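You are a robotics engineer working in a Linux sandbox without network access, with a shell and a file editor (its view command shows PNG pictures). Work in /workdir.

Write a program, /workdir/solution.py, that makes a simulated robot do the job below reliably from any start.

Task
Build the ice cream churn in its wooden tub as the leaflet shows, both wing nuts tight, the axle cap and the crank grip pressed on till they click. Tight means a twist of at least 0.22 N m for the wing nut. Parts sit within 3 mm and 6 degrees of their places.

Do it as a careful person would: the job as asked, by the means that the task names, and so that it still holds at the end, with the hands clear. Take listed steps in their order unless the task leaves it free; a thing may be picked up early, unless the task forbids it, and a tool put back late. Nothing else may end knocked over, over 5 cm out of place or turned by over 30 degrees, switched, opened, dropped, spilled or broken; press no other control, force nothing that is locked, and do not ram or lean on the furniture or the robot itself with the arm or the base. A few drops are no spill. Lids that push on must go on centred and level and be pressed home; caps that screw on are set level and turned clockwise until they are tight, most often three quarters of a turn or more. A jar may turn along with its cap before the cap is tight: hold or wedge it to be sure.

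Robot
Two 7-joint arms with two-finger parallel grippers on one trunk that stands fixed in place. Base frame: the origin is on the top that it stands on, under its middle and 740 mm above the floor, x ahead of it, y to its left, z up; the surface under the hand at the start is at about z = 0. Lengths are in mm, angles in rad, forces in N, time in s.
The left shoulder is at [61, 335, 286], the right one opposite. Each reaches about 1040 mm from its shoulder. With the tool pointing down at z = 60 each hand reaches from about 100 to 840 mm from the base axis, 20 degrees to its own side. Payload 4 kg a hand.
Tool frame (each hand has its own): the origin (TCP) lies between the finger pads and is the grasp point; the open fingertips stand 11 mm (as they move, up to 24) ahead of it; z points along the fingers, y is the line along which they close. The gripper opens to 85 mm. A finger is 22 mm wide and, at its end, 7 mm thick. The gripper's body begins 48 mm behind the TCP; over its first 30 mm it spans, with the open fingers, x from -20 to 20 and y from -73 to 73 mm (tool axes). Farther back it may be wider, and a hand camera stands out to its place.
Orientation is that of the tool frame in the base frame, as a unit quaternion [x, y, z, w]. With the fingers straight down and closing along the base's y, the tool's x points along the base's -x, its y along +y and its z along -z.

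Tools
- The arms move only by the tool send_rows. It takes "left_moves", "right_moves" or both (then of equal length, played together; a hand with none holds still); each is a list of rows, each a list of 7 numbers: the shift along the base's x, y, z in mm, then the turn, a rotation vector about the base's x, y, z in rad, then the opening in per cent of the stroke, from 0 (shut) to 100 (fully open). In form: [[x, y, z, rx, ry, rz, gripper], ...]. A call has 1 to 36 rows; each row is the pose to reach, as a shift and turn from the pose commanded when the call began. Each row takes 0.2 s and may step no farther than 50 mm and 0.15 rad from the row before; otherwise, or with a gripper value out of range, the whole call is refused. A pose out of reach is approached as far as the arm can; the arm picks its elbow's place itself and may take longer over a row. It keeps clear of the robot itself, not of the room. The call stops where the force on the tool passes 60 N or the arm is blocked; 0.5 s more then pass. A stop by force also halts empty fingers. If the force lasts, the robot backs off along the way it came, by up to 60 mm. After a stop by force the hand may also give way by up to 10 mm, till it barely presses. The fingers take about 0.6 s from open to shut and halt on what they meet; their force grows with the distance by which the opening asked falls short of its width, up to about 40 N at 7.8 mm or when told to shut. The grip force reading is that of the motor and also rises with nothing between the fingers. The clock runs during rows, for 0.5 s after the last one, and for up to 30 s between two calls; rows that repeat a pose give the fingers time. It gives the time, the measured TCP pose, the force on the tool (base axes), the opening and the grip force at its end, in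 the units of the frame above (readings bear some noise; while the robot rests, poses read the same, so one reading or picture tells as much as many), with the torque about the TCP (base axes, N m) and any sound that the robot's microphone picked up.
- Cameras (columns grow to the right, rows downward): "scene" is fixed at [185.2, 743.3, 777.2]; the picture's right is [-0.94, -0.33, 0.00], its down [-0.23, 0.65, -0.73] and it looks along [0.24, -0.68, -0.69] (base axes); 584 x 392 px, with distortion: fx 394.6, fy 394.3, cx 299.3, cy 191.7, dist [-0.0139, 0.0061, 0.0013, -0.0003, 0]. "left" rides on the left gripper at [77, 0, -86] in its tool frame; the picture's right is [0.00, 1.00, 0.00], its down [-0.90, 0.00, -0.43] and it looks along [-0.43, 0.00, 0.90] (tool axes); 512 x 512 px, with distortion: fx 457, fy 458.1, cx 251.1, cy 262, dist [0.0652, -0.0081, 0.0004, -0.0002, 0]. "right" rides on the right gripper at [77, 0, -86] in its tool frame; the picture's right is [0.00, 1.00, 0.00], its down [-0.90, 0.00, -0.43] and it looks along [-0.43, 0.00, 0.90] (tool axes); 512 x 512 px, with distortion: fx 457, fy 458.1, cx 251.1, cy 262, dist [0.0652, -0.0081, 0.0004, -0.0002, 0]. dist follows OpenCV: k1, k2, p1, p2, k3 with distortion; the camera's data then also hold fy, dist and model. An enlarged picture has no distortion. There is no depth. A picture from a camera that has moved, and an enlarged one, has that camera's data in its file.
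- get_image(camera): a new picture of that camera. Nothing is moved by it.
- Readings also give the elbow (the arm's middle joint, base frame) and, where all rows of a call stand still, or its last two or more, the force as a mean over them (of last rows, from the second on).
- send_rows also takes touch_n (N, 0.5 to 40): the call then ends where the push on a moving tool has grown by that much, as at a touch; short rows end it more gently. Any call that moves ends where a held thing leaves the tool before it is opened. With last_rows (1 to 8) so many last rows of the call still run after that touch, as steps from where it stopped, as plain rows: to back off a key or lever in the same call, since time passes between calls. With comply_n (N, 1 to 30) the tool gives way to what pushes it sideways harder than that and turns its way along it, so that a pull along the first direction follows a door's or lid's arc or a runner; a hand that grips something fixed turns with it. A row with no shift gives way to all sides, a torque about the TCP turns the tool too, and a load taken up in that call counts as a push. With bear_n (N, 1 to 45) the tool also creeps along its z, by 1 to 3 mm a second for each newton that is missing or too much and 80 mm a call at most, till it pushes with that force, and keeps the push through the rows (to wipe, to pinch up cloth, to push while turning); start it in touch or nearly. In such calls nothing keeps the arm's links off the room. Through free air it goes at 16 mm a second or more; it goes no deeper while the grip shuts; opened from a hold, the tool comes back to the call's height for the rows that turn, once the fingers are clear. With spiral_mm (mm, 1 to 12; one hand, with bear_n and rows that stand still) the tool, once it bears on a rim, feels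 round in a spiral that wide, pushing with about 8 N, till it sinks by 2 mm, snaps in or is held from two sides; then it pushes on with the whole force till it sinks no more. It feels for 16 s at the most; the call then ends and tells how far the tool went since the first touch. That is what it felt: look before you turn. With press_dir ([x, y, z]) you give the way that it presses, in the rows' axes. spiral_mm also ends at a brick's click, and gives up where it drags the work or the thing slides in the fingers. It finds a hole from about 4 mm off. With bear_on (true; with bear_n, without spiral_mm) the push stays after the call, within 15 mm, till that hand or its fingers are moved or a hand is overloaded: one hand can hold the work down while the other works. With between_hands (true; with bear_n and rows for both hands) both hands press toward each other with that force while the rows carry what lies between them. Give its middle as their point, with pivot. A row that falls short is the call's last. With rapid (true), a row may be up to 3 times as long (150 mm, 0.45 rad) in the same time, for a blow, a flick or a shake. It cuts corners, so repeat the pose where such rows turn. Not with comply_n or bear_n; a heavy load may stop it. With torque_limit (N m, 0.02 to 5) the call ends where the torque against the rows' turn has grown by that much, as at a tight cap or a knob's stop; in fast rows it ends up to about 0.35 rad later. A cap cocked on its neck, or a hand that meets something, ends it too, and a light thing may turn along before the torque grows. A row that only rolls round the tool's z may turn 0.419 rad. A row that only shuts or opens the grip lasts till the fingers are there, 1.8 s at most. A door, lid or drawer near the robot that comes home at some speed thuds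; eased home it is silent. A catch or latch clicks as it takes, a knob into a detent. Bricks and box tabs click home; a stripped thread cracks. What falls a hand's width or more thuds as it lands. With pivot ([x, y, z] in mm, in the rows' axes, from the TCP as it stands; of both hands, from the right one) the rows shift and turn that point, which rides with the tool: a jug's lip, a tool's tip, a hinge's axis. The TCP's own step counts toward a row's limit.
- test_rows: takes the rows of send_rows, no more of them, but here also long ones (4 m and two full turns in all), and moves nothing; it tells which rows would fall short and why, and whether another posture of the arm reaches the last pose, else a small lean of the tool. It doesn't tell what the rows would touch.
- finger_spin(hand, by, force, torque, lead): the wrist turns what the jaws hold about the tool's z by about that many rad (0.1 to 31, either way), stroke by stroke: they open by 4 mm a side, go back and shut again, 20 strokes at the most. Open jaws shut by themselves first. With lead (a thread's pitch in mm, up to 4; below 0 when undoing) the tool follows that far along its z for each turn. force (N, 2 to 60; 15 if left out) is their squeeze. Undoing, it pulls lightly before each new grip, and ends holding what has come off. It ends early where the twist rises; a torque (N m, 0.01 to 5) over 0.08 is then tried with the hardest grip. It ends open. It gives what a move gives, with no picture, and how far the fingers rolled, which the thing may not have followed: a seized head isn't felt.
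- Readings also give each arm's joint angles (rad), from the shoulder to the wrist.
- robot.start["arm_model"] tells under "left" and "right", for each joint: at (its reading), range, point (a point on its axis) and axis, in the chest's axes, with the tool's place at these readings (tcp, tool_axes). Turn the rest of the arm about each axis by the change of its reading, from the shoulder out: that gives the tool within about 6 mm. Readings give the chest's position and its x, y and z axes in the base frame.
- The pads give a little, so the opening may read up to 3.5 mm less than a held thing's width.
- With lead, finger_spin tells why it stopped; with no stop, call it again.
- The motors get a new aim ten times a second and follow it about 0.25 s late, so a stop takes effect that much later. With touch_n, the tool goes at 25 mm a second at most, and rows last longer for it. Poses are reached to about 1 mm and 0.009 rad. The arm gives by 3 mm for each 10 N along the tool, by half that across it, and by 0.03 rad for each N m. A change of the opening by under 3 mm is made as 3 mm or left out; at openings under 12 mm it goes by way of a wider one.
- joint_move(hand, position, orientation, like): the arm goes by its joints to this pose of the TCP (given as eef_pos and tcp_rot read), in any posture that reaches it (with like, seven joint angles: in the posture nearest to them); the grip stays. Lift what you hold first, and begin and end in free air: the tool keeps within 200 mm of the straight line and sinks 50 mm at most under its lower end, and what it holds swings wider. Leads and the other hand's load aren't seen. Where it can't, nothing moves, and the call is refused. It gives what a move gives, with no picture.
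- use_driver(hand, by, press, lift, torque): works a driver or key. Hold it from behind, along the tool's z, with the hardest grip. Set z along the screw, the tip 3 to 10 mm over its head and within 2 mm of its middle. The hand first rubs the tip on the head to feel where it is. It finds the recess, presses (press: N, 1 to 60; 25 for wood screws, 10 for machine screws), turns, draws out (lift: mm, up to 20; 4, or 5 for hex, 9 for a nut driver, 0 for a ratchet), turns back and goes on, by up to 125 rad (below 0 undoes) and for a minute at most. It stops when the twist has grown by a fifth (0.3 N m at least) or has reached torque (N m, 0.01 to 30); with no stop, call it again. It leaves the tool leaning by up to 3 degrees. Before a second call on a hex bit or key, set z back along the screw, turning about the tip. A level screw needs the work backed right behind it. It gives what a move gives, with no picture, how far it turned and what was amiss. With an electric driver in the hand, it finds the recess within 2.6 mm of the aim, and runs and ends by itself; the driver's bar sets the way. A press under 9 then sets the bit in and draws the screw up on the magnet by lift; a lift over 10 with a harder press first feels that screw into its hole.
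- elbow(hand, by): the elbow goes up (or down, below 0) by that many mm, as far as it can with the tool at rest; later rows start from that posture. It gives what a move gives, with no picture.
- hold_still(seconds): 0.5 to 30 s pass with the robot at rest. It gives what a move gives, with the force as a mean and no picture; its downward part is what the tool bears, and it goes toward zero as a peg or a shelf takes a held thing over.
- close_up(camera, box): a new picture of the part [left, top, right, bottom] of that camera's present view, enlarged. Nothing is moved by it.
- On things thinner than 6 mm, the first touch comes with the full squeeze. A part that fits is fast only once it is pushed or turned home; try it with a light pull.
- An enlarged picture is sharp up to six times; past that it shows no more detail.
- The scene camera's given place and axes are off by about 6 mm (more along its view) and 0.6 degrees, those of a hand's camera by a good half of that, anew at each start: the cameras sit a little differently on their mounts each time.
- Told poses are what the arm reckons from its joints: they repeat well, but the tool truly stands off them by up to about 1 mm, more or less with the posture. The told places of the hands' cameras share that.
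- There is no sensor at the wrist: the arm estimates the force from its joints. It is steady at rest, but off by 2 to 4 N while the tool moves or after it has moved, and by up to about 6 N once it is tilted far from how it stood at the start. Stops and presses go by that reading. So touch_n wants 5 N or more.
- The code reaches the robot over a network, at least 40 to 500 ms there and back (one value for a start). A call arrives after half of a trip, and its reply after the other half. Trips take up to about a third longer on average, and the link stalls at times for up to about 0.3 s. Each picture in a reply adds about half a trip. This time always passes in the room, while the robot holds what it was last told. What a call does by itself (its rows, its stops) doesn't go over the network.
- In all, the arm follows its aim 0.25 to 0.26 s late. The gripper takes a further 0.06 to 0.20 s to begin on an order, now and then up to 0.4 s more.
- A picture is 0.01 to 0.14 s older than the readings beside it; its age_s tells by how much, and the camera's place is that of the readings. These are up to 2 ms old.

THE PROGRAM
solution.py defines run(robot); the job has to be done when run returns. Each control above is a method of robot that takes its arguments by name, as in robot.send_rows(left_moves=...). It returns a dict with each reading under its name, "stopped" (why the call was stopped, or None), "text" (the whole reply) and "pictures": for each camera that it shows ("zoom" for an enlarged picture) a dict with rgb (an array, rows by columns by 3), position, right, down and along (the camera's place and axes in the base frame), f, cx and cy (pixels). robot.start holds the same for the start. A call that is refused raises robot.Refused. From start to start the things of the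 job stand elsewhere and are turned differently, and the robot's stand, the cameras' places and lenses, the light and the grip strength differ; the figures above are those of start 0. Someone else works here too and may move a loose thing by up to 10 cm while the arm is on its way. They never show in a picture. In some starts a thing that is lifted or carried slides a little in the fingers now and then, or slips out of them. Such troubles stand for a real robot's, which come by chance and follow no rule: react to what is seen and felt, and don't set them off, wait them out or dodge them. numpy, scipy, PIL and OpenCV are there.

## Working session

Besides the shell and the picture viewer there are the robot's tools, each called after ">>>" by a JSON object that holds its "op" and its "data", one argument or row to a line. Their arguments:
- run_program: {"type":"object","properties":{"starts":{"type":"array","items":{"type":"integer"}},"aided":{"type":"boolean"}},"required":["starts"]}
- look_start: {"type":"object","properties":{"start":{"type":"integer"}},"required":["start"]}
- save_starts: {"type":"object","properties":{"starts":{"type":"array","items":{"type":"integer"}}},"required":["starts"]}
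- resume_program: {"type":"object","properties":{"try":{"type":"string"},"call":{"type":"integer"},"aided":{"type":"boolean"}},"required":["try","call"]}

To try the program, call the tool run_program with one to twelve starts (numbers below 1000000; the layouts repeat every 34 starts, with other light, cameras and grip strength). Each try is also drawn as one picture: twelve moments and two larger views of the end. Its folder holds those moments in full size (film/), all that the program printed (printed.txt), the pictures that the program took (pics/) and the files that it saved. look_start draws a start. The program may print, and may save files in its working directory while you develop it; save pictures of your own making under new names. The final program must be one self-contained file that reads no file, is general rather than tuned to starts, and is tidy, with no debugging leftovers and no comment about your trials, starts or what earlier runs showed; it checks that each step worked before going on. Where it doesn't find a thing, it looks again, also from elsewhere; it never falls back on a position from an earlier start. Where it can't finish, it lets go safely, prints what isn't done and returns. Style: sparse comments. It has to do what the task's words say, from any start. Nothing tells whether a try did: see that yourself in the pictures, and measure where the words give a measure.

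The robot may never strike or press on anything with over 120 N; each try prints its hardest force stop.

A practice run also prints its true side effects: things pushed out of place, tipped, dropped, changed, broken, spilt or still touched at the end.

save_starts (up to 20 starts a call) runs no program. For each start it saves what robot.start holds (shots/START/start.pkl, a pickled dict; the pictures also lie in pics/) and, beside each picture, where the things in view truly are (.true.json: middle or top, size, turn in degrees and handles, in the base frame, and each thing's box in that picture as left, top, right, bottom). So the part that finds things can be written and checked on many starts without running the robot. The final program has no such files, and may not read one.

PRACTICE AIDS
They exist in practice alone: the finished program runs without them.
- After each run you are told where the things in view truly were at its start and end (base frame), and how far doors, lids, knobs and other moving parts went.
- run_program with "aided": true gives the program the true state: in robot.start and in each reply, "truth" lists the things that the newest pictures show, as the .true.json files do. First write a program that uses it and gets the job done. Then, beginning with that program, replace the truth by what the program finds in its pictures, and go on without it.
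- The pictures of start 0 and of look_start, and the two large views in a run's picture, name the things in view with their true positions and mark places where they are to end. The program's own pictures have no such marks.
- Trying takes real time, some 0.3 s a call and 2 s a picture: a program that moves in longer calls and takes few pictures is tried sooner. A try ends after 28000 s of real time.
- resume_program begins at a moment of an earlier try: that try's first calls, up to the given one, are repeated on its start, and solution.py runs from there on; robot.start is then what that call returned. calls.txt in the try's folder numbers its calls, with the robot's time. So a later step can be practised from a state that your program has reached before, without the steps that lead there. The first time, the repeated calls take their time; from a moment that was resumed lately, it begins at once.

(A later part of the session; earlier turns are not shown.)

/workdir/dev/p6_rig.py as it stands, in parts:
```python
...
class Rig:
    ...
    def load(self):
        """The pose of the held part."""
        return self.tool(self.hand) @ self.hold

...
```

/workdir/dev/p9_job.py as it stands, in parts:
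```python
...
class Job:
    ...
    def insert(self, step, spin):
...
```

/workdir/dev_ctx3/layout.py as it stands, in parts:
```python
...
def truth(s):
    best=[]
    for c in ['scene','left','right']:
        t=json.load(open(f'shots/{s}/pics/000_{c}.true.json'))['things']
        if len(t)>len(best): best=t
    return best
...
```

View /workdir/runs/056_start144/film.png

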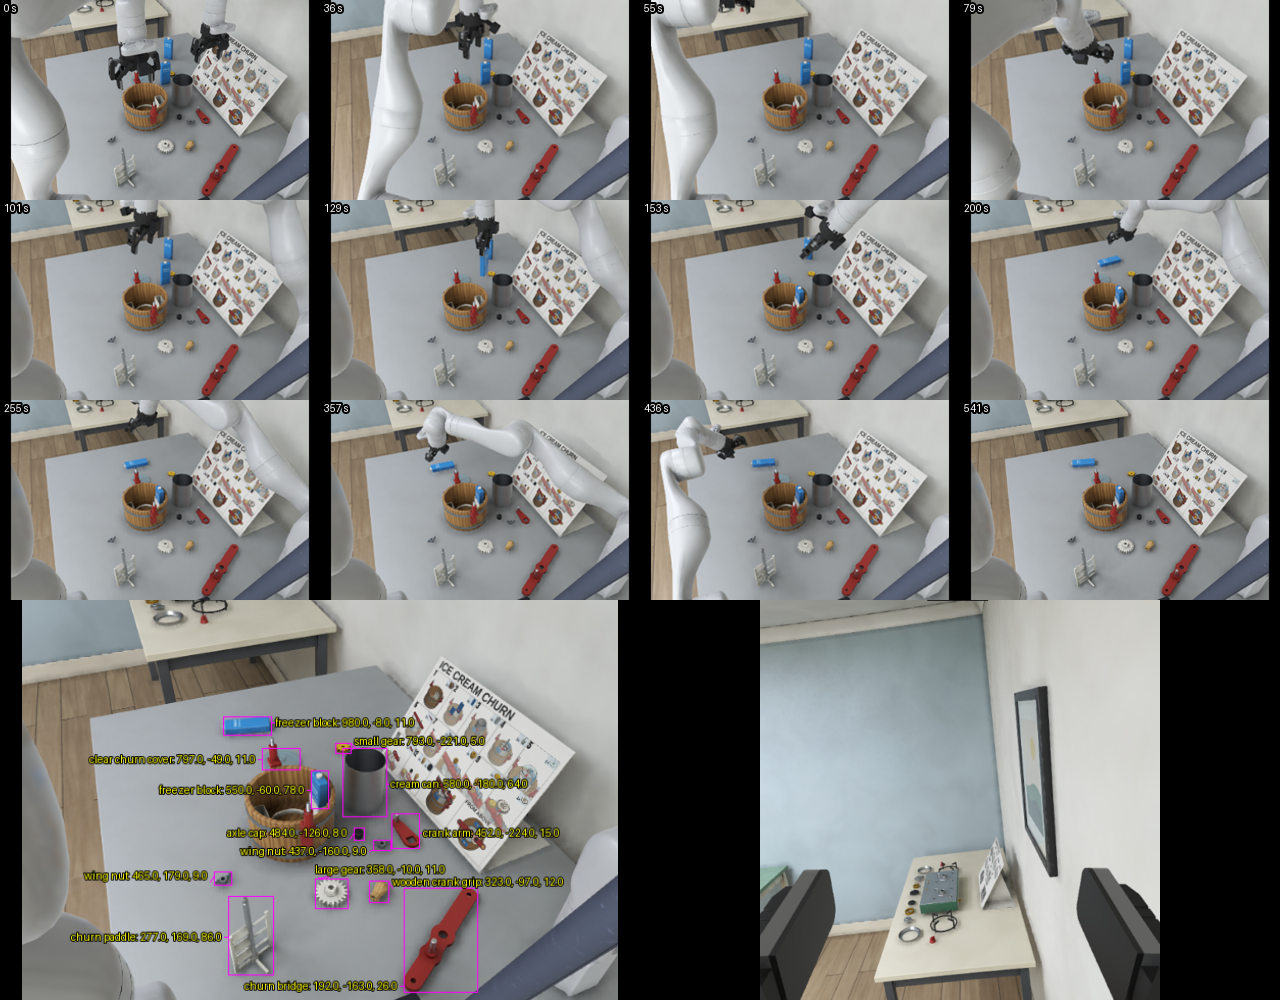

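```bash
cd /workdir; cut -c1-170 runs/056_start144/calls.txt | sed -n 60,175p; ls runs/056_start144
```

```text
60 70.0 s close_up
61 70.3 s close_up
62 70.6 s close_up
63 70.9 s close_up
64 73.6 s joint_move
65 73.7 s get_image
66 74.3 s close_up
67 75.5 s close_up
68 76.1 s close_up
69 78.6 s joint_move
70 78.7 s get_image
71 82.2 s joint_move
72 82.3 s get_image
73 84.5 s joint_move
74 84.6 s get_image
75 87.4 s joint_move
76 89.3 s joint_move
77 92.2 s joint_move
78 94.3 s joint_move
79 94.5 s get_image
80 101.2 s joint_move
81 101.3 s get_image
82 107.2 s joint_move
83 107.3 s get_image
84 109.2 s send_rows
85 114.3 s joint_move
86 114.5 s close_up
87 116.2 s send_rows
88 116.3 s close_up
89 118.8 s send_rows
90 120.3 s send_rows
91 122.1 s send_rows
92 122.2 s close_up
93 124.6 s joint_move
94 125.7 s joint_move
95 127.5 s joint_move
96 129.3 s joint_move
97 132.1 s joint_move
98 132.2 s close_up
99 132.9 s get_image
100 134.1 s send_rows
101 134.2 s close_up
102 137.4 s send_rows
103 139.3 s send_rows
104 143.9 s send_rows
105 144.9 s send_rows
106 146.2 s send_rows
107 146.3 s close_up
108 148.2 s send_rows
109 152.1 s joint_move
110 153.3 s send_rows
111 153.5 s get_image
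112 157.0 s joint_move
113 157.1 s get_image
114 159.3 s joint_move
115 159.4 s get_image
116 164.8 s send_rows
117 170.6 s joint_move
118 171.9 s joint_move
119 174.3 s send_rows
120 178.3 s send_rows
121 179.4 s send_rows
122 180.6 s send_rows
123 186.8 s send_rows
124 192.8 s joint_move
125 194.3 s send_rows
126 194.4 s get_image
127 195.5 s close_up
128 196.5 s close_up
129 199.5 s joint_move
130 199.7 s close_up
131 202.4 s joint_move
132 202.6 s close_up
133 205.4 s joint_move
134 208.1 s joint_move
135 208.2 s close_up
136 229.1 s send_rows
137 234.8 s joint_move
138 237.2 s send_rows
139 241.2 s send_rows
140 242.2 s send_rows
141 243.5 s send_rows
142 245.3 s send_rows
143 249.1 s joint_move
144 252.9 s joint_move
145 254.5 s send_rows
146 254.7 s get_image
147 255.8 s close_up
148 256.8 s close_up
149 259.8 s joint_move
150 259.9 s close_up
151 262.5 s joint_move
152 262.6 s close_up
153 265.3 s joint_move
154 267.8 s joint_move
155 267.9 s close_up
156 291.0 s send_rows
157 297.4 s joint_move
158 299.9 s send_rows
159 303.9 s send_rows
160 305.0 s send_rows
161 306.2 s send_rows
162 308.0 s send_rows
163 310.4 s joint_move
164 312.9 s joint_move
165 315.2 s joint_move
166 317.5 s joint_move
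167 318.9 s send_rows
168 319.1 s get_image
169 320.2 s close_up
170 321.3 s close_up
171 323.8 s joint_move
172 323.9 s close_up
173 326.3 s joint_move
174 326.5 s close_up
175 328.9 s joint_move
calls.txt
film
film.png
pics
printed.txt
solution.py
```

```bash
cd /workdir; cat dev/t4.py; cat dev/fake.py; ls shots | tr '\n' ' '; cat dev/p5_arm.py
```

```text
# planner-only test over layouts
import sys,types,os; os.chdir('/workdir')
exec(open('dev/d_data.py').read())
from fake import Fake
M=types.SimpleNamespace(**globals())
for n in map(int,sys.argv[1:]):
    robot=Fake(n,M); job=Job(robot); rig=job.rig
    for t in robot.start['truth']:
        k,T=truth_pose(t)
        if k is GRIP: T=GRIP.shape.grounded(T)
        th=[x for x in rig.things if x.kind is k and x.T is None][0]; th.T=T
    for th,xy in zip([t for t in job.scout.parts if t.T is None],[(1500,0),(1500,300)]): th.T=flat(*xy,0); th.skip=True
    rig.wall=job.tub.T@shift(0,500,0); job.planner.ground=Delaunay([t.middle[:2] for t in job.scout.parts if not hasattr(t,"skip")])
    out=[]; t0=time.time()
    off=job.stud_offset()
    if norm(off)>STUD_REACH:
        pull=pose(unit(off)*(norm(off)-STUD_REACH+12)); out.append(f'draw {norm(off):.0f} room {rig.clearance("left", raised(apply(pull @ job.tub.T, TUB.shape.skin[::7]), 0), [job.tub], -200):.0f}'); job.tub.T=pull@job.tub.T
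    for step in STEPS:
        loose=[p for p in job.scout.parts if p.kind is step.kind and p.seat is None]
        part=min(loose,key=lambda p: job.planner.to_seat(p,p.T,step,job.seat_by(step,step.mouths[0])) is None)
        for hop in range(4*(not hasattr(part,"skip"))):
            plan=job.planner.to_seat(part,part.T,step,job.seat_by(step,step.mouths[0]))
            if plan: 
                rig.hand=plan.hand; break
            try: plan=job.planner.to_stop(part,step,job.seat_by(step,step.mouths[0]))
            except Trouble as e: out.append(f'FAIL {part.name} {part.T[:2,3].round()}'); break
            rig.hand=plan.hand
            tl=lambda T: round(np.degrees(angle_between((T@plan.grasp)[:3,2],-Z)))
            out.append(f'{part.name.split()[-1]}:{plan.hand[0]} w{plan.width} {tl(plan.start)}/{tl(plan.goals[0])}'); part.T=plan.goals[0]
        part.T=job.seat_by(step,step.mouths[0])@(SAG if part.kind is CRANK else np.eye(4)); part.seat=step.seat
    crank=job.built(CRANK); crank.T=crank.T@inv(SAG)
    for lo in (-0.9,-0.9,-0.9,-0.7):
        P=np.array([apply(about(crank.T[:3,3],Z*a)@crank.T,(62,0,7)) for a in np.linspace(0,lo,5)]); m=yaw_of(crank.T)+lo/2
        try: h,g=job.planner.steady(job.built(GRIP),P,(m,m+PI),[crank]); rig.hand=h; out.append(f'{h[0]}{np.degrees(angle_between(g[:3,2],-Z)):.0f}'); assert abs(g[:3,1]@way(m))<.01
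        except Trouble as e: out.append('FAIL crank')
        crank.T=crank.T@turn(Z*lo); job.built(GRIP).T=crank.T@shift(62,0,7)
    print(n,round(time.time()-t0),'s',' | '.join(out),flush=True)
import pickle, numpy as np, sys
sys.path.insert(0,'dev')
from layout import truth
class Fake:
    class Refused(Exception): pass
    def __init__(s,n,M):
        s.M=M; s.start=pickle.load(open(f'shots/{n}/start.pkl','rb')); s.start['truth']=truth(n); s.now=dict(s.start); s.arms={h:M.Arm(h,s.start) for h in M.HANDS}; s.moves=[]
    def put(s,hand,q):
        T=s.arms[hand].place(np.array(q))[0]
        s.now.update({hand+'_joint angles':list(q),hand+'_eef_pos':T[:3,3],hand+'_tcp_rot':s.M.Rotation.from_matrix(T[:3,:3]).as_quat()})
    def joint_move(s,hand,position,orientation,like):
        s.moves.append((hand,np.array(s.now[hand+'_joint angles']),np.array(like)))
        s.now['time']+=1+3*abs(np.array(like)-s.now[hand+'_joint angles']).max(); s.put(hand,like); return dict(s.now)
    def get_image(s,camera): return s.start
0 1 10 11 12 13 14 15 16 17 18 19 2 20 21 22 23 24 25 26 27 28 29 3 30 31 32 33 4 5 6 7 8 9 
# ---------------------------------------------------------------- the arms

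class Arm:
    """Kinematics of one arm, which works with its elbow straight up."""

    def __init__(self, hand, start):
        model = start["arm_model"][hand]
        chest = pose(start["chest position"], np.transpose(start["chest axes"]))
        self.points = apply(chest, model["point"])
        self.axes = unit(model["axis"]) @ chest[:3, :3].T
        self.tool = chest @ pose(model["tcp"], Rotation.from_matrix(np.transpose(model["tool_axes"])).as_matrix())
        for k in reversed(range(7)):
            back = self.joint(k, -model["at"][k])
            self.points[k + 1:] = apply(back, self.points[k + 1:])
            self.axes[k + 1:] = self.axes[k + 1:] @ back[:3, :3].T
            self.tool = back @ self.tool
        self.low, self.high = np.transpose(model["range"]) + np.outer((1, -1), JOINT_MARGINS)
        self.root = flat(*self.points[0, :2], heading(self.axes[1]) - PI / 2, self.points[1, 2])
        self.signs = np.sign((self.axes @ self.root[:3, :3])[range(7), (2, 1, 2, 1, 2, 1, 2)])
        self.upper, self.fore, self.reach = np.diff([*self.points[1::2, 2], self.tool[2, 3]])
        self.offset = apply(inv(self.root), self.tool[:3, 3])[1]

    def joint(self, k, angle):
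        T = turn(self.axes[k] * angle)
        T[:3, 3] = self.points[k] - T[:3, :3] @ self.points[k]
        return T

    def place(self, q):
        """The tool's pose, and where shoulder, elbow and wrist are."""
        T, bends = np.eye(4), []
        for k in range(7):
            T = T @ self.joint(k, q[k])
            if k % 2:
                bends.append(apply(T, self.points[k]))
        return T @ self.tool, bends

    def solve(self, T):
        """The joint angles that put the tool at T, or None."""
        x, y, z = apply(inv(self.root), T[:3, 3] - self.reach * T[:3, 2])
        out = np.sqrt(max(x * x + y * y - self.offset ** 2, 0))
        cos = (out * out + z * z - self.upper ** 2 - self.fore ** 2) / (2 * self.upper * self.fore)
        if out < 80 or abs(cos) > 1:
            return None
        bearing, elbow = np.arctan2(y, x) - np.arctan2(self.offset, out), np.arccos(cos)
        lean = np.arctan2(out, z) - np.arctan2(self.fore * np.sin(elbow), self.upper + self.fore * cos)
        forearm = self.root @ turn(Z * bearing) @ turn(Y * (lean + elbow))
        R = forearm[:3, :3].T @ T[:3, :3] @ self.tool[:3, :3].T @ self.root[:3, :3]
        s = 1 if R[0, 2] > -0.3 * abs(R[1, 2]) else -1
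        twist, roll = np.arctan2(s * R[1, 2], s * R[0, 2]), np.arctan2(s * R[2, 1], -s * R[2, 0])
        q = self.signs * (bearing, lean, 0, elbow, twist, s * np.arccos(min(R[2, 2], 1)), roll)
        return q if (q > self.low).all() and (q < self.high).all() and abs(q[5]) > 0.2 else None


JOINT_MARGINS = (0.1, 0.1, 0.1, 0.1, 0.1, 0.08, 0.2)
```

>>> {"op": "save_starts", "data": {
  "starts": [144]
}}

```text
shots/144: start.pkl, pics/000_scene.true.json, pics/000_right.true.json, pics/000_left.true.json
```

```bash
cd /workdir; cat dev/p6_rig.py
```

```text
def other(hand):
    return HANDS[hand == "left"]


def finger_tip(width):
    """How far the fingertips stand ahead of the TCP at this opening."""
    return np.sqrt(57.15 ** 2 - (width / 2 - 4.9) ** 2) - 32.44


@functools.cache
def gripper_balls(width):
    """Balls (x, y, z, radius) in the tool frame that fill the gripper, its camera and the wrist."""
    half, tip = width / 2, finger_tip(width)
    finger = [(x, half + 3.5, tip - back, 4) for x in (-7.5, 0, 7.5) for back in (4, 11, 18)]
    finger += [(x, half + out, tip - back, r) for x in (-6, 6) for out, back, r in ((6, 26, 7), (10, 35, 10))]
    finger += [(0, half + 9, tip - 12, 5.5), (0, half + 15, tip - 48, 16), (0, 39 + half / 1.9, -46 - half / 3, 13)]
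    side = finger + [(0, 56 + half / 9, -68 - half / 3, 14), (0, 24, -68, 21), (0, 20, -100, 38)]
    side += [(-44, 7, -93, 14), (62, 28, -154, 24)]
    body = [(0, 0, -68, 21), (75, 0, -95, 28), (45, 0, -110, 28), (-42, 0, -108, 19)]
    wrist = [(0, 0, -135, 42), (0, 0, -185, 78), (0, 0, -260, 50)]
    return np.r_[side, np.multiply(side, (1, -1, 1, 1)), body, wrist]


def moved_balls(T, balls):
    return np.c_[apply(T, balls[:, :3]), balls[:, 3]]


def strung(a, b, r, count):
    return raised(np.linspace(a, b, count), r)


TRUNK = np.r_[strung((0, 0, 0), (0, 0, 70), 50, 4), strung((-90, 0, 110), (50, 0, 110), 38, 7),
              strung((-50, 0, 130), (-150, 0, 850), 28, 26), [(-170, 0, 950, 110)]]
FOLDED = np.array([0, -0.3, 0, 0.5, 0, 1.2, 0])
STROKE = 85.2


class Rig:
    """The two arms, moved clear of all that is known to stand in the room."""

    def __init__(self, robot):
        self.robot, self.now, self.tools = robot, {}, {}
        self.note(robot.start)
        self.arms = {h: Arm(h, robot.start) for h in HANDS}
        self.lens = {h: robot.start["pictures"][h] for h in HANDS}
        self.told_mount = {h: inv(self.tool(h)) @ pose(p["position"], self.axes_of(p)) for h, p in self.lens.items()}
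        self.mount = dict(self.told_mount)
        self.opening = {h: STROKE for h in HANDS}
        columns = [strung(a.root[:3, 3] * (1, 1, 0), a.root[:3, 3], 56, 8) for a in self.arms.values()]
        idle = {h: np.r_[self.arm_balls(h, FOLDED), strung(*self.arms[h].place(FOLDED)[1][:2], 66, 10)] for h in HANDS}
        self.fixed = {h: np.concatenate([TRUNK, *columns, idle[other(h)]]) for h in HANDS}
        self.folded = set()
        self.things = []
        self.wall = None
        self.aimed = {h: self.tool(h)[:3, 3] for h in HANDS}
        self.hand, self.heard = HANDS[0], ""
        self.held = self.hold = self.squeezed = None

    def call(self, name, **arguments):
        try:
            reply = getattr(self.robot, name)(**arguments)
        except self.robot.Refused as refusal:
            raise Refused(f"{name} was refused: {refusal}")
        self.note(reply)
        self.heard += str(reply.get("heard") or "")
        if self.held and (self.width(self.hand) < 0.45 * self.squeezed or "left the tool" in (reply["stopped"] or "")):
            part, self.held = self.held, None
            part.T, self.aimed[self.hand] = self.load, self.tool(self.hand)[:3, 3]
            raise Lost(f"the {part.name} left the fingers")
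        return reply

    def note(self, reply):
        self.now = reply
        for hand in HANDS:
            self.tools[hand] = pose(reply[hand + "_eef_pos"], Rotation.from_quat(reply[hand + "_tcp_rot"]).as_matrix())

    def tool(self, hand):
        return self.tools[hand]

    def joints(self, hand):
        return np.array(self.now[hand + "_joint angles"])

    def width(self, hand):
        return self.now[hand + "_grip_width"]

    def push(self, hand):
        return self.now[hand + "_wrist_force"][2]

    def twist(self, hand):
        return self.now[hand + "_ft_torque"][2]

    @property
    def clicked(self):
        return "snap" in self.heard or "click" in self.heard

    @staticmethod
    def axes_of(picture):
        return Rotation.from_matrix(np.c_[picture["right"], picture["down"], picture["along"]]).as_matrix()

    @property
    def load(self):
        """The pose of the held part."""
        return self.tool(self.hand) @ self.hold

    def scenery(self, *but):
        """Shapes and poses of all known things that are not in the hand."""
        return [(t.shape, t.T) for t in self.things if t.T is not None and t is not self.held and t not in but]

    def in_sight(self, *but):
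        """The scenery and the held part."""
        return self.scenery(*but) + ([(self.held.shape, self.load)] if self.held else [])

    def clearance(self, hand, balls, but=(), floor=0.0):
        """The least distance of these balls from the room, the trunk and the other arm, up to 60."""
        centres, radii = balls[:, :3], balls[:, 3]
        gap = min((centres[:, 2] - radii).min() - floor, 60.0)
        if self.wall is not None:
            gap = min(gap, (-apply(inv(self.wall), centres)[:, 1] - radii).min())
        fixed = self.fixed[hand]
        gap = min(gap, (cdist(centres, fixed[:, :3]) - radii[:, None] - fixed[:, 3]).min())
        for shape, T in self.scenery(*but):
            local = apply(inv(T), centres)
            near = np.linalg.norm(local - np.clip(local, *shape.box), axis=1) - radii < gap
            if near.any():
                gap = min(gap, (shape.tree.query(local[near])[0] - radii[near]).min())
        return gap

    def room(self, part, T):
        """How far a part at pose T would be from other things."""
        return self.clearance(self.hand, raised(apply(T, part.shape.sparse), 0), [part], -200)

    def arm_balls(self, hand, q, opening=STROKE):
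        T, (shoulder, elbow, wrist) = self.arms[hand].place(q)
        links = strung((shoulder + elbow) / 2, elbow, 58, 5), strung(elbow, wrist, 56, 7)
        return np.concatenate([*links, moved_balls(T, gripper_balls(round(opening)))])

    def sweep(self, hand, stops):
        """The balls that fill the arm and its load, at each of many postures between these."""
        postures = [q for a, b in zip(stops, stops[1:] + stops[-1:])
                    for q in np.linspace(a, b, int(abs(b - a) @ (40, 40, 25, 30, 15, 15, 5)) + 1, endpoint=False)]
        balls = np.array([self.arm_balls(hand, q, max(self.width(hand), self.opening[hand])) for q in postures])
        if not self.held:
            return balls
        load = raised(apply(self.hold, self.held.shape.sparse), 3)
        return np.concatenate([balls, [moved_balls(self.arms[hand].place(q)[0], load) for q in postures]], 1)

    def way_clearance(self, hand, stops):
        return self.clearance(hand, np.concatenate(self.sweep(hand, stops)))

    def can_pass(self, hand, tools, gap):
        """Whether the arm can go straight from one of these poses to the next."""
        stops = [self.arms[hand].solve(T) for T in tools]
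        if any(q is None for q in stops) or any(abs(a - b).max() > 1.5 for a, b in zip(stops, stops[1:])):
            return False
        return self.way_clearance(hand, stops) > gap

    def lifted(self, hand, q, level):
        """A posture with the tool higher up: straight up if it can be, else drawn in or raised by the shoulder."""
        arm = self.arms[hand]
        T = arm.place(q)[0]
        inward, rise = (arm.root - T)[:3, 3] * (1, 1, 0), level - T[2, 3]
        swung = np.clip(q - arm.signs * (0, min(rise / norm(inward), 0.6), 0, 0, 0, 0, 0), arm.low, arm.high)
        for back in (0, 30, 60, 100, 150, 220):
            higher = arm.solve(pose(unit(inward) * back + Z * rise) @ T)
            if higher is not None and abs(higher - q).max() < 1.6:
                return max((higher, swung), key=lambda p: self.way_clearance(hand, [q, p])) if back else higher
        return swung

    def detour(self, hand, start, goal, is_clear):
        """A way through postures picked at random, grown from both ends."""
        arm, random, trees = self.arms[hand], np.random.default_rng(0), ([[start]], [[goal]])
        for side in (0, 1) * 400:
            near = trees[side][random.integers(len(trees[side]))]
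            q = np.clip(near[-1] + random.normal(0, 0.2, 7) * (1, 1, 0, 1, 1, 1, 1), arm.low, arm.high)
            if is_clear([near[-1], q]):
                trees[side].append([*near, q])
                far = min(trees[1 - side], key=lambda path: norm(path[-1] - q))
                if is_clear([q, far[-1]]):
                    return [*near, q, *far[::-1]][::-1 if side else 1]
        raise Trouble("there is no clear way")

    def route(self, hand, start, goal):
        """The lowest way between two postures that keeps well clear, but for what is close to something at its ends."""
        ends = [self.sweep(hand, [q])[0] for q in (start, goal)]
        rooms = [np.array([self.clearance(hand, ball[None]) - 3 for ball in end]) for end in ends]

        def is_clear(stops, margin=5):
            balls = self.sweep(hand, stops)
            needs = [room + (margin - 5) / 150 * np.linalg.norm(balls - end, axis=2) for end, room in zip(ends, rooms)]
            balls[..., 3] += np.minimum(np.minimum(*needs), margin)
            return self.clearance(hand, np.concatenate(balls)) >= 0

        heights = [self.arms[hand].place(q)[0][2, 3] for q in (start, goal)]
        for margin, rise in itertools.product((20, 12, 5), (0, 50, 100, 160, 230, 320, 420)):
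            level = min(heights) + rise
            stops = [start, *(self.lifted(hand, q, level) for q, z in zip((start, goal), heights) if z < level), goal]
            if is_clear(stops, margin):
                return stops
        return self.detour(hand, start, goal, is_clear)

    def swing(self, hand, start, goal):
        """A joint move, in pieces where the tool would stray, an outstretched arm would lag, or the robot refuses."""
        arm = self.arms[hand]
        path = np.array([arm.place(q)[0][:3, 3] for q in np.linspace(start, goal, 9)])
        strays = np.linalg.norm(path - np.linspace(path[0], path[-1], 9), axis=1).max() > 130
        sinks = path[:, 2].min() < path[[0, -1], 2].min() - 25
        lags = norm((arm.place(start)[1][2] - arm.root[:3, 3])[:2]) > 650 and start[1] - goal[1] > 0.12
        T = arm.place(goal)[0]
        if not (strays or sinks or lags):
            with contextlib.suppress(Refused):
                at, quaternion = T[:3, 3].tolist(), Rotation.from_matrix(T[:3, :3]).as_quat().tolist()
                self.call("joint_move", hand=hand, position=at, orientation=quaternion, like=goal.tolist())
                self.aimed[hand] = T[:3, 3]
                return self.check_move(hand)
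        if abs(goal - start).max() > 0.12:
            self.swing(hand, start, (start + goal) / 2)
            self.swing(hand, (start + goal) / 2, goal)
        else:
            self.glide(hand, T, touch_n=20)
            self.check_move(hand)

    def check_move(self, hand):
        if reason := self.now["stopped"]:
            self.call("hold_still", seconds=1.5)
            self.aimed[hand] = self.tool(hand)[:3, 3]
            raise Trouble(f"the arm {reason}")

    def go(self, hand, goal):
        for q in self.route(hand, self.joints(hand), goal)[1:]:
            if abs(q - self.joints(hand)).max() > 0.004:
                self.swing(hand, self.joints(hand), q)

    def fold(self, hand):
        if hand not in self.folded:
            self.go(hand, np.r_[FOLDED[:6], np.clip(self.joints(hand)[6], -2.8, 2.8)])
            self.folded.add(hand)

    def travel(self, hand, T):
        """Takes the tool to T through free air, with the other arm folded away."""
        goal = self.arms[hand].solve(T)
        if goal is None:
            raise Trouble("a pose is out of reach")
        self.fold(other(hand))
        self.folded.discard(hand)
        self.hand = hand
        self.go(hand, goal)

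    def rows(self, hand, rows, **options):
        """Plays rows of shifts and turns, and keeps count of the commanded position."""
        percent = float(np.clip(100 * self.opening[hand] / STROKE, 0, 100))
        origin, step = self.aimed[hand], np.array(rows[-1][:3], float)
        self.call("send_rows", **{hand + "_moves": [[*map(float, row), percent] for row in rows]}, **options)
        if self.now["stopped"]:
            step = unit(step) * (unit(step) @ (self.tool(hand)[:3, 3] - origin))
        self.aimed[hand] = origin + step

    def glide(self, hand, T, pace=25.0, **options):
        """Takes the tool to T along a straight line; of the arm's present miss, half is taken to last."""
        here = self.tool(hand)
        origin = here[:3, 3] + np.clip((self.aimed[hand] - here[:3, 3]) / 2, -1.2, 1.2)
        step = np.r_[T[:3, 3] - origin, rotvec(T @ inv(here))]
        count = min(int(max(norm(step[:3]) / pace, norm(step[3:]) / 0.12)) + 1, 36)
        self.rows(hand, np.linspace(0, step, count + 1)[1:], **options)

    def roll(self, hand, angle, pace, rise=0.0, **options):
        """Turns the tool about the upright."""
        self.rows(hand, np.linspace(0, (0, 0, rise, 0, 0, angle), int(abs(angle) / pace) + 2)[1:], **options)

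    def set_fingers(self, hand, opening):
        self.opening[hand] = opening
        self.rows(hand, np.zeros((1, 6)))

    def lift_clear(self, hand):
        """Raises the hand and its load straight up till they are clear of all things, as far as the arm reaches."""
        start = goal = self.tool(hand)
        for rise in (10, 20, 30, 50, 80, 110, 140, 170, 200):
            q = self.arms[hand].solve(shift(z=rise) @ start)
            if q is None:
                break
            goal = shift(z=rise) @ start
            if rise >= 30 and self.way_clearance(hand, [q]) > 9:
                break
        self.glide(hand, goal, pace=10, touch_n=20)
        self.check_move(hand)

    def camera_at(self, hand, tool):
        """The hand's camera as it would see from this tool pose."""
        lens, width = self.lens[hand], self.width(hand)
        blockers = [(FINGER, tool @ turn(Z * a) @ shift(0, width / 2, finger_tip(width))) for a in (0, PI)]
        return Camera(tool @ self.mount[hand], lens["f"], (lens["cx"], lens["cy"]), lens["rgb"].shape[1::-1], blockers)

    def view(self, hand, around=None):
        """A picture from the hand's camera, enlarged round the given points if there are any."""
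        if around is None:
            picture = self.robot.get_image(camera=hand)["pictures"][hand]
        else:
            camera = self.camera_at(hand, self.tool(hand))
            full = camera.size.min()
            uv = np.clip(camera.project(around), 0, full)
            side = int(np.clip(1.15 * np.ptp(uv, axis=0).max() + 20, full / 5, full))
            left, top = (int(c) for c in np.clip((uv.min(0) + uv.max(0) - side) / 2, 0, full - side))
            picture = self.robot.close_up(camera=hand, box=[left, top, left + side, top + side])["pictures"]["zoom"]
        # The camera's axes are told with more digits than the tool's.
        self.tools[hand] = pose(self.tool(hand)[:3, 3], self.axes_of(picture) @ self.told_mount[hand][:3, :3].T)
        camera = self.camera_at(hand, self.tool(hand))
        return View(picture, camera.T, camera.blockers)

    def vantage(self, hand, eye, target, roll=0.0):
        """The tool pose that looks from eye to target, with the picture's top away from the arm's base."""
        along = unit(np.subtract(target, eye))
        right = unit(np.cross(along, way(heading(eye - self.arms[hand].root[:3, 3]) + roll)))
        return pose(eye, np.c_[right, np.cross(along, right), along]) @ inv(self.mount[hand])
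```

```bash
cd /workdir; cat dev/layout.py; python3 dev/t4.py 144 8; python3 - <<'EOF'
import sys; sys.path.insert(0,'dev')
from layout import truth
import pickle, numpy as np
for n in (8,144):
    print(n,[(t['name'],np.round(t.get('middle'))) for t in truth(n) if 'block' in t['name']])
    s=pickle.load(open(f'shots/{n}/start.pkl','rb')); print(s['arm_model']['right']['point'][:2], s['chest position'])
EOF
```

```text
import json,pickle,numpy as np,cv2
def truth(s):
    best=[]
    for c in ['scene','left','right']:
        t=json.load(open(f'shots/{s}/pics/000_{c}.true.json'))['things']
        if len(t)>len(best): best=t
    return best
if __name__=='__main__':
  col={'freezer block':(255,100,0),'cream can':(90,90,90),'churn paddle':(200,0,200),'clear churn cover':(200,200,0),'churn bridge':(0,0,255),'brass bush':(0,120,160),'small gear':(0,200,255),'large gear':(0,160,0),'crank arm':(0,0,160),'wing nut':(0,0,0),'axle cap':(120,0,0),'wooden crank grip':(60,120,200),'churn tub':(0,80,150),'leaflet':(150,150,150)}
  W,H=470,390;k=0.33
  for page in range(3):
    im=np.full((H*3,W*4,3),255,np.uint8)
    for i in range(12):
        s=page*12+i
        if s>33: break
        ox,oy=W*(i%4),H*(i//4)
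        P=lambda x,y:(int(ox+W/2-y*k),int(oy+H-30-x*k))
        cv2.rectangle(im,(ox,oy),(ox+W,oy+H),(0,0,0))
        cv2.putText(im,str(s),(ox+5,oy+20),0,0.7,(0,0,0),2)
        for y in (330,-330): 
            cv2.circle(im,P(60,y),int(46*k),(0,0,0),-1); cv2.circle(im,P(60,y),int(800*k),(220,220,220),1)
        cv2.circle(im,P(0,0),int(30*k),(100,0,0),-1)
        for t in truth(s):
            a=np.radians(t['yaw']);c=t['centre'];sx,sy=t['size'][:2]
            if t['name']=='wooden crank grip': sx=40;sy=40
            if sx==sy and 'paddle' not in t['name']: cv2.circle(im,P(*c[:2]),int(sx/2*k),col[t['name']],2);continue
            pts=[P(c[0]+np.cos(a)*u*sx/2-np.sin(a)*v*sy/2,c[1]+np.sin(a)*u*sx/2+np.cos(a)*v*sy/2) for u,v in((1,1),(1,-1),(-1,-1),(-1,1))]
            cv2.polylines(im,[np.array(pts)],True,col[t['name']],2)
            if 'tub' in t['name']: cv2.line(im,P(*c[:2]),P(c[0]+np.cos(a)*120,c[1]+np.sin(a)*120),(0,0,0),2)
    cv2.imwrite(f'pics/lay{page}.png',im)
144 7 s block:r w22 46/46 | cover:r w28 20/20 | grip:r w27 38/46 | r0 | r0 | r0 | r0
8 8 s block:r w22 46/46 | cover:r w28 20/20 | grip:r w27 38/46 | r0 | r0 | r0 | r0AttributeError: 'NoneType' object has no attribute 'rint'

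The above exception was the direct cause of the following exception:

Traceback (most recent call last):
  File "<stdin>", line 5, in <module>
TypeError: loop of ufunc does not support argument 0 of type NoneType which has no callable rint method
```

```bash
cd /workdir; cat dev/d_log.py dev/d_aid.py dev/resume.py; grep -n "wall" dev/p8_scout.py
```

```text
# ---- dev logging
import inspect, traceback
LOG=dict(n=0,job=None,truth={})
_out=open('log.txt','w')
def log(*a): _out.write(' '.join(map(str,a))+'\n'); _out.flush()
def overlay(v,items,others=(),im=None):
    im=v.rgb.copy() if im is None else im
    for sh,T,col in items:
        rows=v.edges_of(sh,T,others); uv,n=v.trace(rows,T)
        for p in uv: cv2.circle(im,tuple(np.round(p*16).astype(int)),12,col,-1,cv2.LINE_AA,4)
    return im
def caller():
    f=sys._getframe(2)
    while f.f_code.co_name in('call','rows','glide','lower','set_fingers','_call','roll','check_move','<genexpr>'): f=f.f_back
    return f.f_code.co_name
import sys
def name_of(shape): return [k.name for k in TRUTH_NAMES.values() if k.shape.solids is shape.solids][0].replace(' ','')
def truth_of(shape,T):
    c=[(norm(np.array(t['centre'])-apply(T,k.shape.box.mean(0))),np.array(t['centre'])-apply(T,k.shape.box.mean(0)),t) for t in LOG.get('last',[]) for k in [TRUTH_NAMES.get(t['name'])] if k and k.shape.solids is shape.solids]
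    if not c: return ''
    _,d,t=min(c,key=lambda x:x[0]); return f'true-est={d.round(1)} yaw={t["yaw"]} tilt={t["tilt"]}'
def pack(v): return dict(png=cv2.imencode('.jpg',v.rgb,[1,95])[1],f=v.f,centre=v.centre,T=v.T,fingers=[b[1] for b in v.blockers])
def record(who,views,shape,T,F,others,frame):
    fr=pose(T[:3,3]) if frame is None else frame
    d=inv(fr)@F@inv(T)@fr; LOG['n']+=1
    v=views[-1]; name=name_of(shape)
    log(f'   [{LOG["n"]}] {who} {name} d={show(d).round(1)} sc={v.score(shape,T,others):.2f}>{v.score(shape,F,others):.2f}/{len(v.edges_of(shape,F,others))} at {show(F).round(1)}',truth_of(shape,F))
    cv2.imwrite(f'dbg{LOG["n"]:03d}_{who}_{name}.jpg',overlay(v,[(shape,F,(0,255,0))],others)[...,::-1])
    pickle.dump(dict(who=who,views=[pack(v) for v in views],T=T,F=F,name=name,frame=frame,truth=LOG.get('last'),others=[(name_of(s),P) for s,P in others]),open(f'dbg{LOG["n"]:03d}.pkl','wb'))
_refine=refine
def refine(views,shape,T,sigma,reach=3.0,others=(),frame=None):
    F=_refine(views,shape,T,sigma,reach,others,frame)
    f=sys._getframe(1); who=f.f_code.co_name
    if who not in ('search','locate','pinpoint','fit_hold','fitted','fit_anyhow','<listcomp>','<genexpr>'): record(who,views,shape,T,F,others,frame)
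    return F
_fit_hold=fit_hold
def fit_hold(view,shape,T,frame):
    s,F=_fit_hold(view,shape,T,frame); record('measure_hold',[view],shape,T,F,(),frame); return s,F
_confirm=Scout.confirm
def confirm(self,part,poses):
    s,F=_confirm(self,part,poses); record('confirm',[LOG['view']],part.shape,poses[0],F,self.rig.scenery(),None); log(f'       rel={s/part.kind.clarity:.2f} of {len(poses)} lean={np.degrees(lean_of(F)):.0f}'); return s,F
Scout.confirm=confirm
_view=Rig.view
def view(self,*a): LOG['view']=_view(self,*a); return LOG['view']
Rig.view=view
_locate=locate
def locate(view,kind,rest,centre,radius,others=(),**k):
    s,F=_locate(view,kind,rest,centre,radius,others,**k); who=sys._getframe(1).f_code.co_name
    if who=='approach': record('locate_'+who,[view],kind.shape,rest,F,others,None); log(f'       rel={s/kind.clarity:.2f}')
    return s,F
_pinpoint=pinpoint
def pinpoint(view,shape,T,point,yaws,others):
    s,F=_pinpoint(view,shape,T,point,yaws,others); record('pinpoint',[view],shape,T,F,others,pose(point)); return s,F
_note=Rig.note
def note(self,r):
    _note(self,r)
    if getattr(self,'things',None) is None or 'last' not in LOG: LOG['last']=r.get('truth',[])
Rig.note=note
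_call=Rig.call
def call(self,name,**a):
    held=self.held
    try: return _call(self,name,**a)
    finally:
        r=self.now
        h=a.get('hand') or ('left' if 'left_moves' in a else 'right')
        if name!='joint_move' or r['stopped'] or held or r.get('heard'):
            opts={k:v for k,v in a.items() if not k.endswith('moves') and k!='hand'} if name!='joint_move' else 'J'
            last=np.round(a[h+'_moves'][-1],1)[[0,1,2,5]].tolist() if h+'_moves' in a else ''
            part=f' part={self.load[:3,3].round(1)}' if held else f' tcp={self.tool(h)[:3,3].round(1)}'
            who=caller()
            tq=f' M={r[h+"_ft_torque"][2]} q={np.round(r[h+"_joint angles"],1)[[2,6]]}' if who in('tighten','feels_tight','start_thread') else ''
            log(f'{r["time"]:.0f} #{self.robot.n} {who} {h[0]} {last} {opts or ""}{part} F={r[h+"_wrist_force"]} w={r[h+"_grip_width"]}{tq} {(r["stopped"] or "").split(";")[0].split("): ")[-1]} {r.get("heard") or ""}')
Rig.call=call
_calibrate=calibrate
def calibrate(*a):
    m,T=_calibrate(*a); log('   calibrate',len(a[0]),show(m),show(T),truth_of(TUB.shape,T)); return m,T
_report=report
def report(t):
    LOG['t']=LOG.get('t',0)+1
    if LOG['t']>16: log('!! too many'); raise SystemExit
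    _report(f'[{LOG["job"].rig.now["time"]:.0f}s] {t}'); log('!! TROUBLE',type(t).__name__,t,[f.name for f in traceback.extract_tb(t.__traceback__)][-4:])
_scan=Scout.scan
def scan(self,parts):
    t=time.process_time(); log('  scan',self.rig.hand,self.rig.tool(self.rig.hand)[:3,3].round(),len(parts)); _scan(self,parts)
    log('  scanned',round(time.process_time()-t,1),'s; missing',[p.name for p in parts if p.T is None])
Scout.scan=scan
_pick=Job.pick
def pick(self,part,plan):
    log(f'  plan {part.name} {plan.hand} cost={plan.cost:.1f} w={plan.width} tilt={np.degrees(angle_between((plan.start@plan.grasp)[:3,2],-Z)):.0f}/{np.degrees(angle_between((plan.goals[0]@plan.grasp)[:3,2],-Z)):.0f} from {show(plan.start).round()} to {show(plan.goals[0]).round()} cpu={time.process_time():.0f}')
    _pick(self,part,plan)
Job.pick=pick
def packl(v): return dict(pack(v),png=cv2.imencode('.png',v.rgb)[1])
_id=Scout.identify
def identify(self,part,views,centre,guesses):
    t=time.process_time(); who=sys._getframe(1).f_code.co_name
    ok=_id(self,part,views,centre,guesses); res=sorted(LOG['fa'],key=lambda f:-f[0]*(1+part.credit(f[2])/part.kind.clarity)); others=self.rig.scenery(part); LOG['n']+=1; T=res[0][2]
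    log(f'   [{LOG["n"]}] identify/{who} {part.name} ok={ok} seed={centre.round()} rank={res[0][0]:.1f} rel={res[0][1]/part.kind.clarity:.2f} at {show(T).round(1)} lean={np.degrees(lean_of(T)):.0f}',truth_of(part.shape,T),f'{time.process_time()-t:.0f}s')
    rows=[np.hstack([overlay(v,[(part.shape,T,(0,255,0))],others) for v in views])]
    mv=LOG.get('mv') if who=='search_churn' else None
    if mv: rows.append(np.hstack([np.uint8(v.rgb*(0.3+0.7*m[...,None])) for v,m in zip(*mv)]))
    cv2.imwrite(f'fm{LOG["n"]:03d}.jpg',np.vstack(rows)[...,::-1])
    pickle.dump(dict(name=name_of(part.shape),who=who,views=mv and list(map(packl,mv[0])),masks=mv and [np.uint8(255*m) for m in mv[1]],close=list(map(packl,views)),seed=centre,guesses=list(guesses),last=part.last_seen,F=T,truth=None,truth2=LOG.get('last'),others=[(name_of(s),P) for s,P in others],ground=self.tub.T),open(f'fm{LOG["n"]:03d}.pkl','wb'))
    return ok
Scout.identify=identify
_fa=fit_anyhow
def fit_anyhow(*a): LOG['fa']=_fa(*a); return LOG['fa']
_mp=marked_places
def marked_places(views,masks,*a):
    LOG['mv']=views,masks; res=list(_mp(views,masks,*a)); LOG['n']+=1; log(f'   [{LOG["n"]}] marked',np.round(res).tolist())
    cv2.imwrite(f'mk{LOG["n"]:03d}.jpg',np.hstack([np.uint8(v.rgb*(0.3+0.7*m[...,None])) for v,m in zip(views,masks)])[...,::-1]); return res
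_bm=Scout.brightness_of_mouth
def brightness_of_mouth(self,can,T): r=_bm(self,can,T); log('   identify end',apply(T,128*Z).round(),round(float(r),2)); return r
Scout.brightness_of_mouth=brightness_of_mouth
_ev=evidence
def evidence(views,shape,T,others,*a):
    r=_ev(views,shape,T,others,*a)
    if sys._getframe(2).f_code.co_name=='review': log(f'   evidence {name_of(shape)} {r[0]/r[1]:.3f} n={r[1]}')
    return r
class Proxy:
    def __init__(s,robot,start=None,n=0): s.r=robot; s.start=start or robot.start; s.n=n; s.Refused=robot.Refused
    def __getattr__(s,name):
        f=getattr(s.r,name)
        def g(**a):
            s.n+=1; r=f(**a)
            if name in('get_image','close_up') and r.get('truth') is not None: LOG['last']=r['truth']
            return r
        return g
def plain(v):
    return {k:plain(x) for k,x in v.items()} if isinstance(v,dict) else v
def save(job,tag):
    rig=job.rig; st=plain({k:v for k,v in rig.robot.start.items() if k!='text'})
    for p in st['pictures'].values(): p['rgb']=np.zeros(p['rgb'].shape[:2]+(0,),np.uint8)
    pickle.dump(dict(kinds=1,n=rig.robot.n,start=st,rig={k:getattr(rig,k) for k in('mount','opening','folded','wall','aimed','hand')},things=[{k:v for k,v in vars(t).items() if k not in('kind','shape')} for t in rig.things],calibrated=job.scout.calibrated,ground=job.planner.ground.points),open(f'state_{tag}.pkl','wb'))
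def restore(job,S):
    ds=S['things']
    if 'kinds' not in S: ds=ds[:-2]+ds[:-3:-1]
    for t,d in zip(job.rig.things,ds):
        vars(t).update(d)
        for s in STEPS:
            if s.kind is t.kind and t.seat is not None and np.allclose(t.seat,s.seat): t.seat=s.seat
def begin(robot):
    if 'STATE' in globals():
        import base64; S=pickle.loads(base64.b64decode(STATE))
        job=Job(Proxy(robot,S['start'],S['n'])); job.rig.note(robot.start); vars(job.rig).update(S['rig']); job.scout.calibrated=S['calibrated']; job.planner.ground=Delaunay(S['ground'])
        restore(job,S)
        LOG['job']=job; return job,FIRST
    LOG['job']=Job(Proxy(robot)); return LOG['job'],None
_build=Job.build
def build(self,step):
    k=[s is step for s in STEPS].index(True); k=k if k>LOG.get('k',-1) else LOG['k']+1; LOG['k']=k
    save(self,k); log('==',k,step.kind.name); _build(self,step)
Job.build=build
_cf=Job.crank_forward
def crank_forward(self): save(self,14); log('== 14 crank'); _cf(self)
Job.crank_forward=crank_forward
def run(robot):
    job,first=begin(robot); left=list(STEPS[(first or 0):globals().get('LAST',14)])
    try:
        if first is None: job.prepare()
        else:
            for p in job.scout.parts: p.fast=p.seat is not None
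            job.scout.memory=job.scout.overview()
        job.complete(left)
        print('done'); log('== 20 done')
    except Trouble as t: report(t); print('gave up',job.left_to_do()[:2])
    except Exception: print(traceback.format_exc()[-900:]); log(traceback.format_exc())
    job.stand_back(); log('cpu',time.process_time())

import pickle, time
np.set_printoptions(precision=2,suppress=True,linewidth=200)
TRUTH_NAMES={'freezer block':BLOCK,'cream can':CAN,'churn paddle':PADDLE,'clear churn cover':COVER,'churn bridge':BRIDGE,'brass bush':BUSH,'small gear':SMALL_GEAR,'large gear':LARGE_GEAR,'crank arm':CRANK,'wing nut':NUT,'axle cap':CAP,'wooden crank grip':GRIP,'churn tub':TUB,'leaflet':LEAFLET}
def truth_pose(t):
    k=TRUTH_NAMES[t['name']]; R=turn(Z*np.radians(t['yaw']))
    if k is GRIP and t['tilt']>45: R=R@turn(-Y*np.radians(t['tilt']))
    mid=k.shape.box.mean(0)
    if k is LEAFLET: mid=np.array([0,0,133])
    T=pose(t['centre'])@R@pose(-mid)
    if abs(t['foot_top_z'][0])<1 and t['tilt']<5: T[2,3]=0
    return k,T
def show(T): return np.r_[T[:3,3],np.degrees(rotvec(T))]
import sys,pickle,base64,subprocess
t,tag=sys.argv[1:3]; raw=open(f'runs/{t}/state_{tag}.pkl','rb').read()
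open('/tmp/state.py','w').write(f'\nSTATE={base64.b64encode(raw)!r}\nFIRST={int(tag)}\n')
subprocess.run(['dev/build.sh','dev/d_aid.py','dev/d_log.py','/tmp/state.py',*sys.argv[3:]]); print('resume',t,'call',pickle.loads(raw)['n'])
64:        """The leaflet stands behind the tub, before the wall; that tells the tub's back from its front."""
74:                    self.tub.T, self.leaflet.T, rig.wall = T, found, T @ shift(y=500)
```

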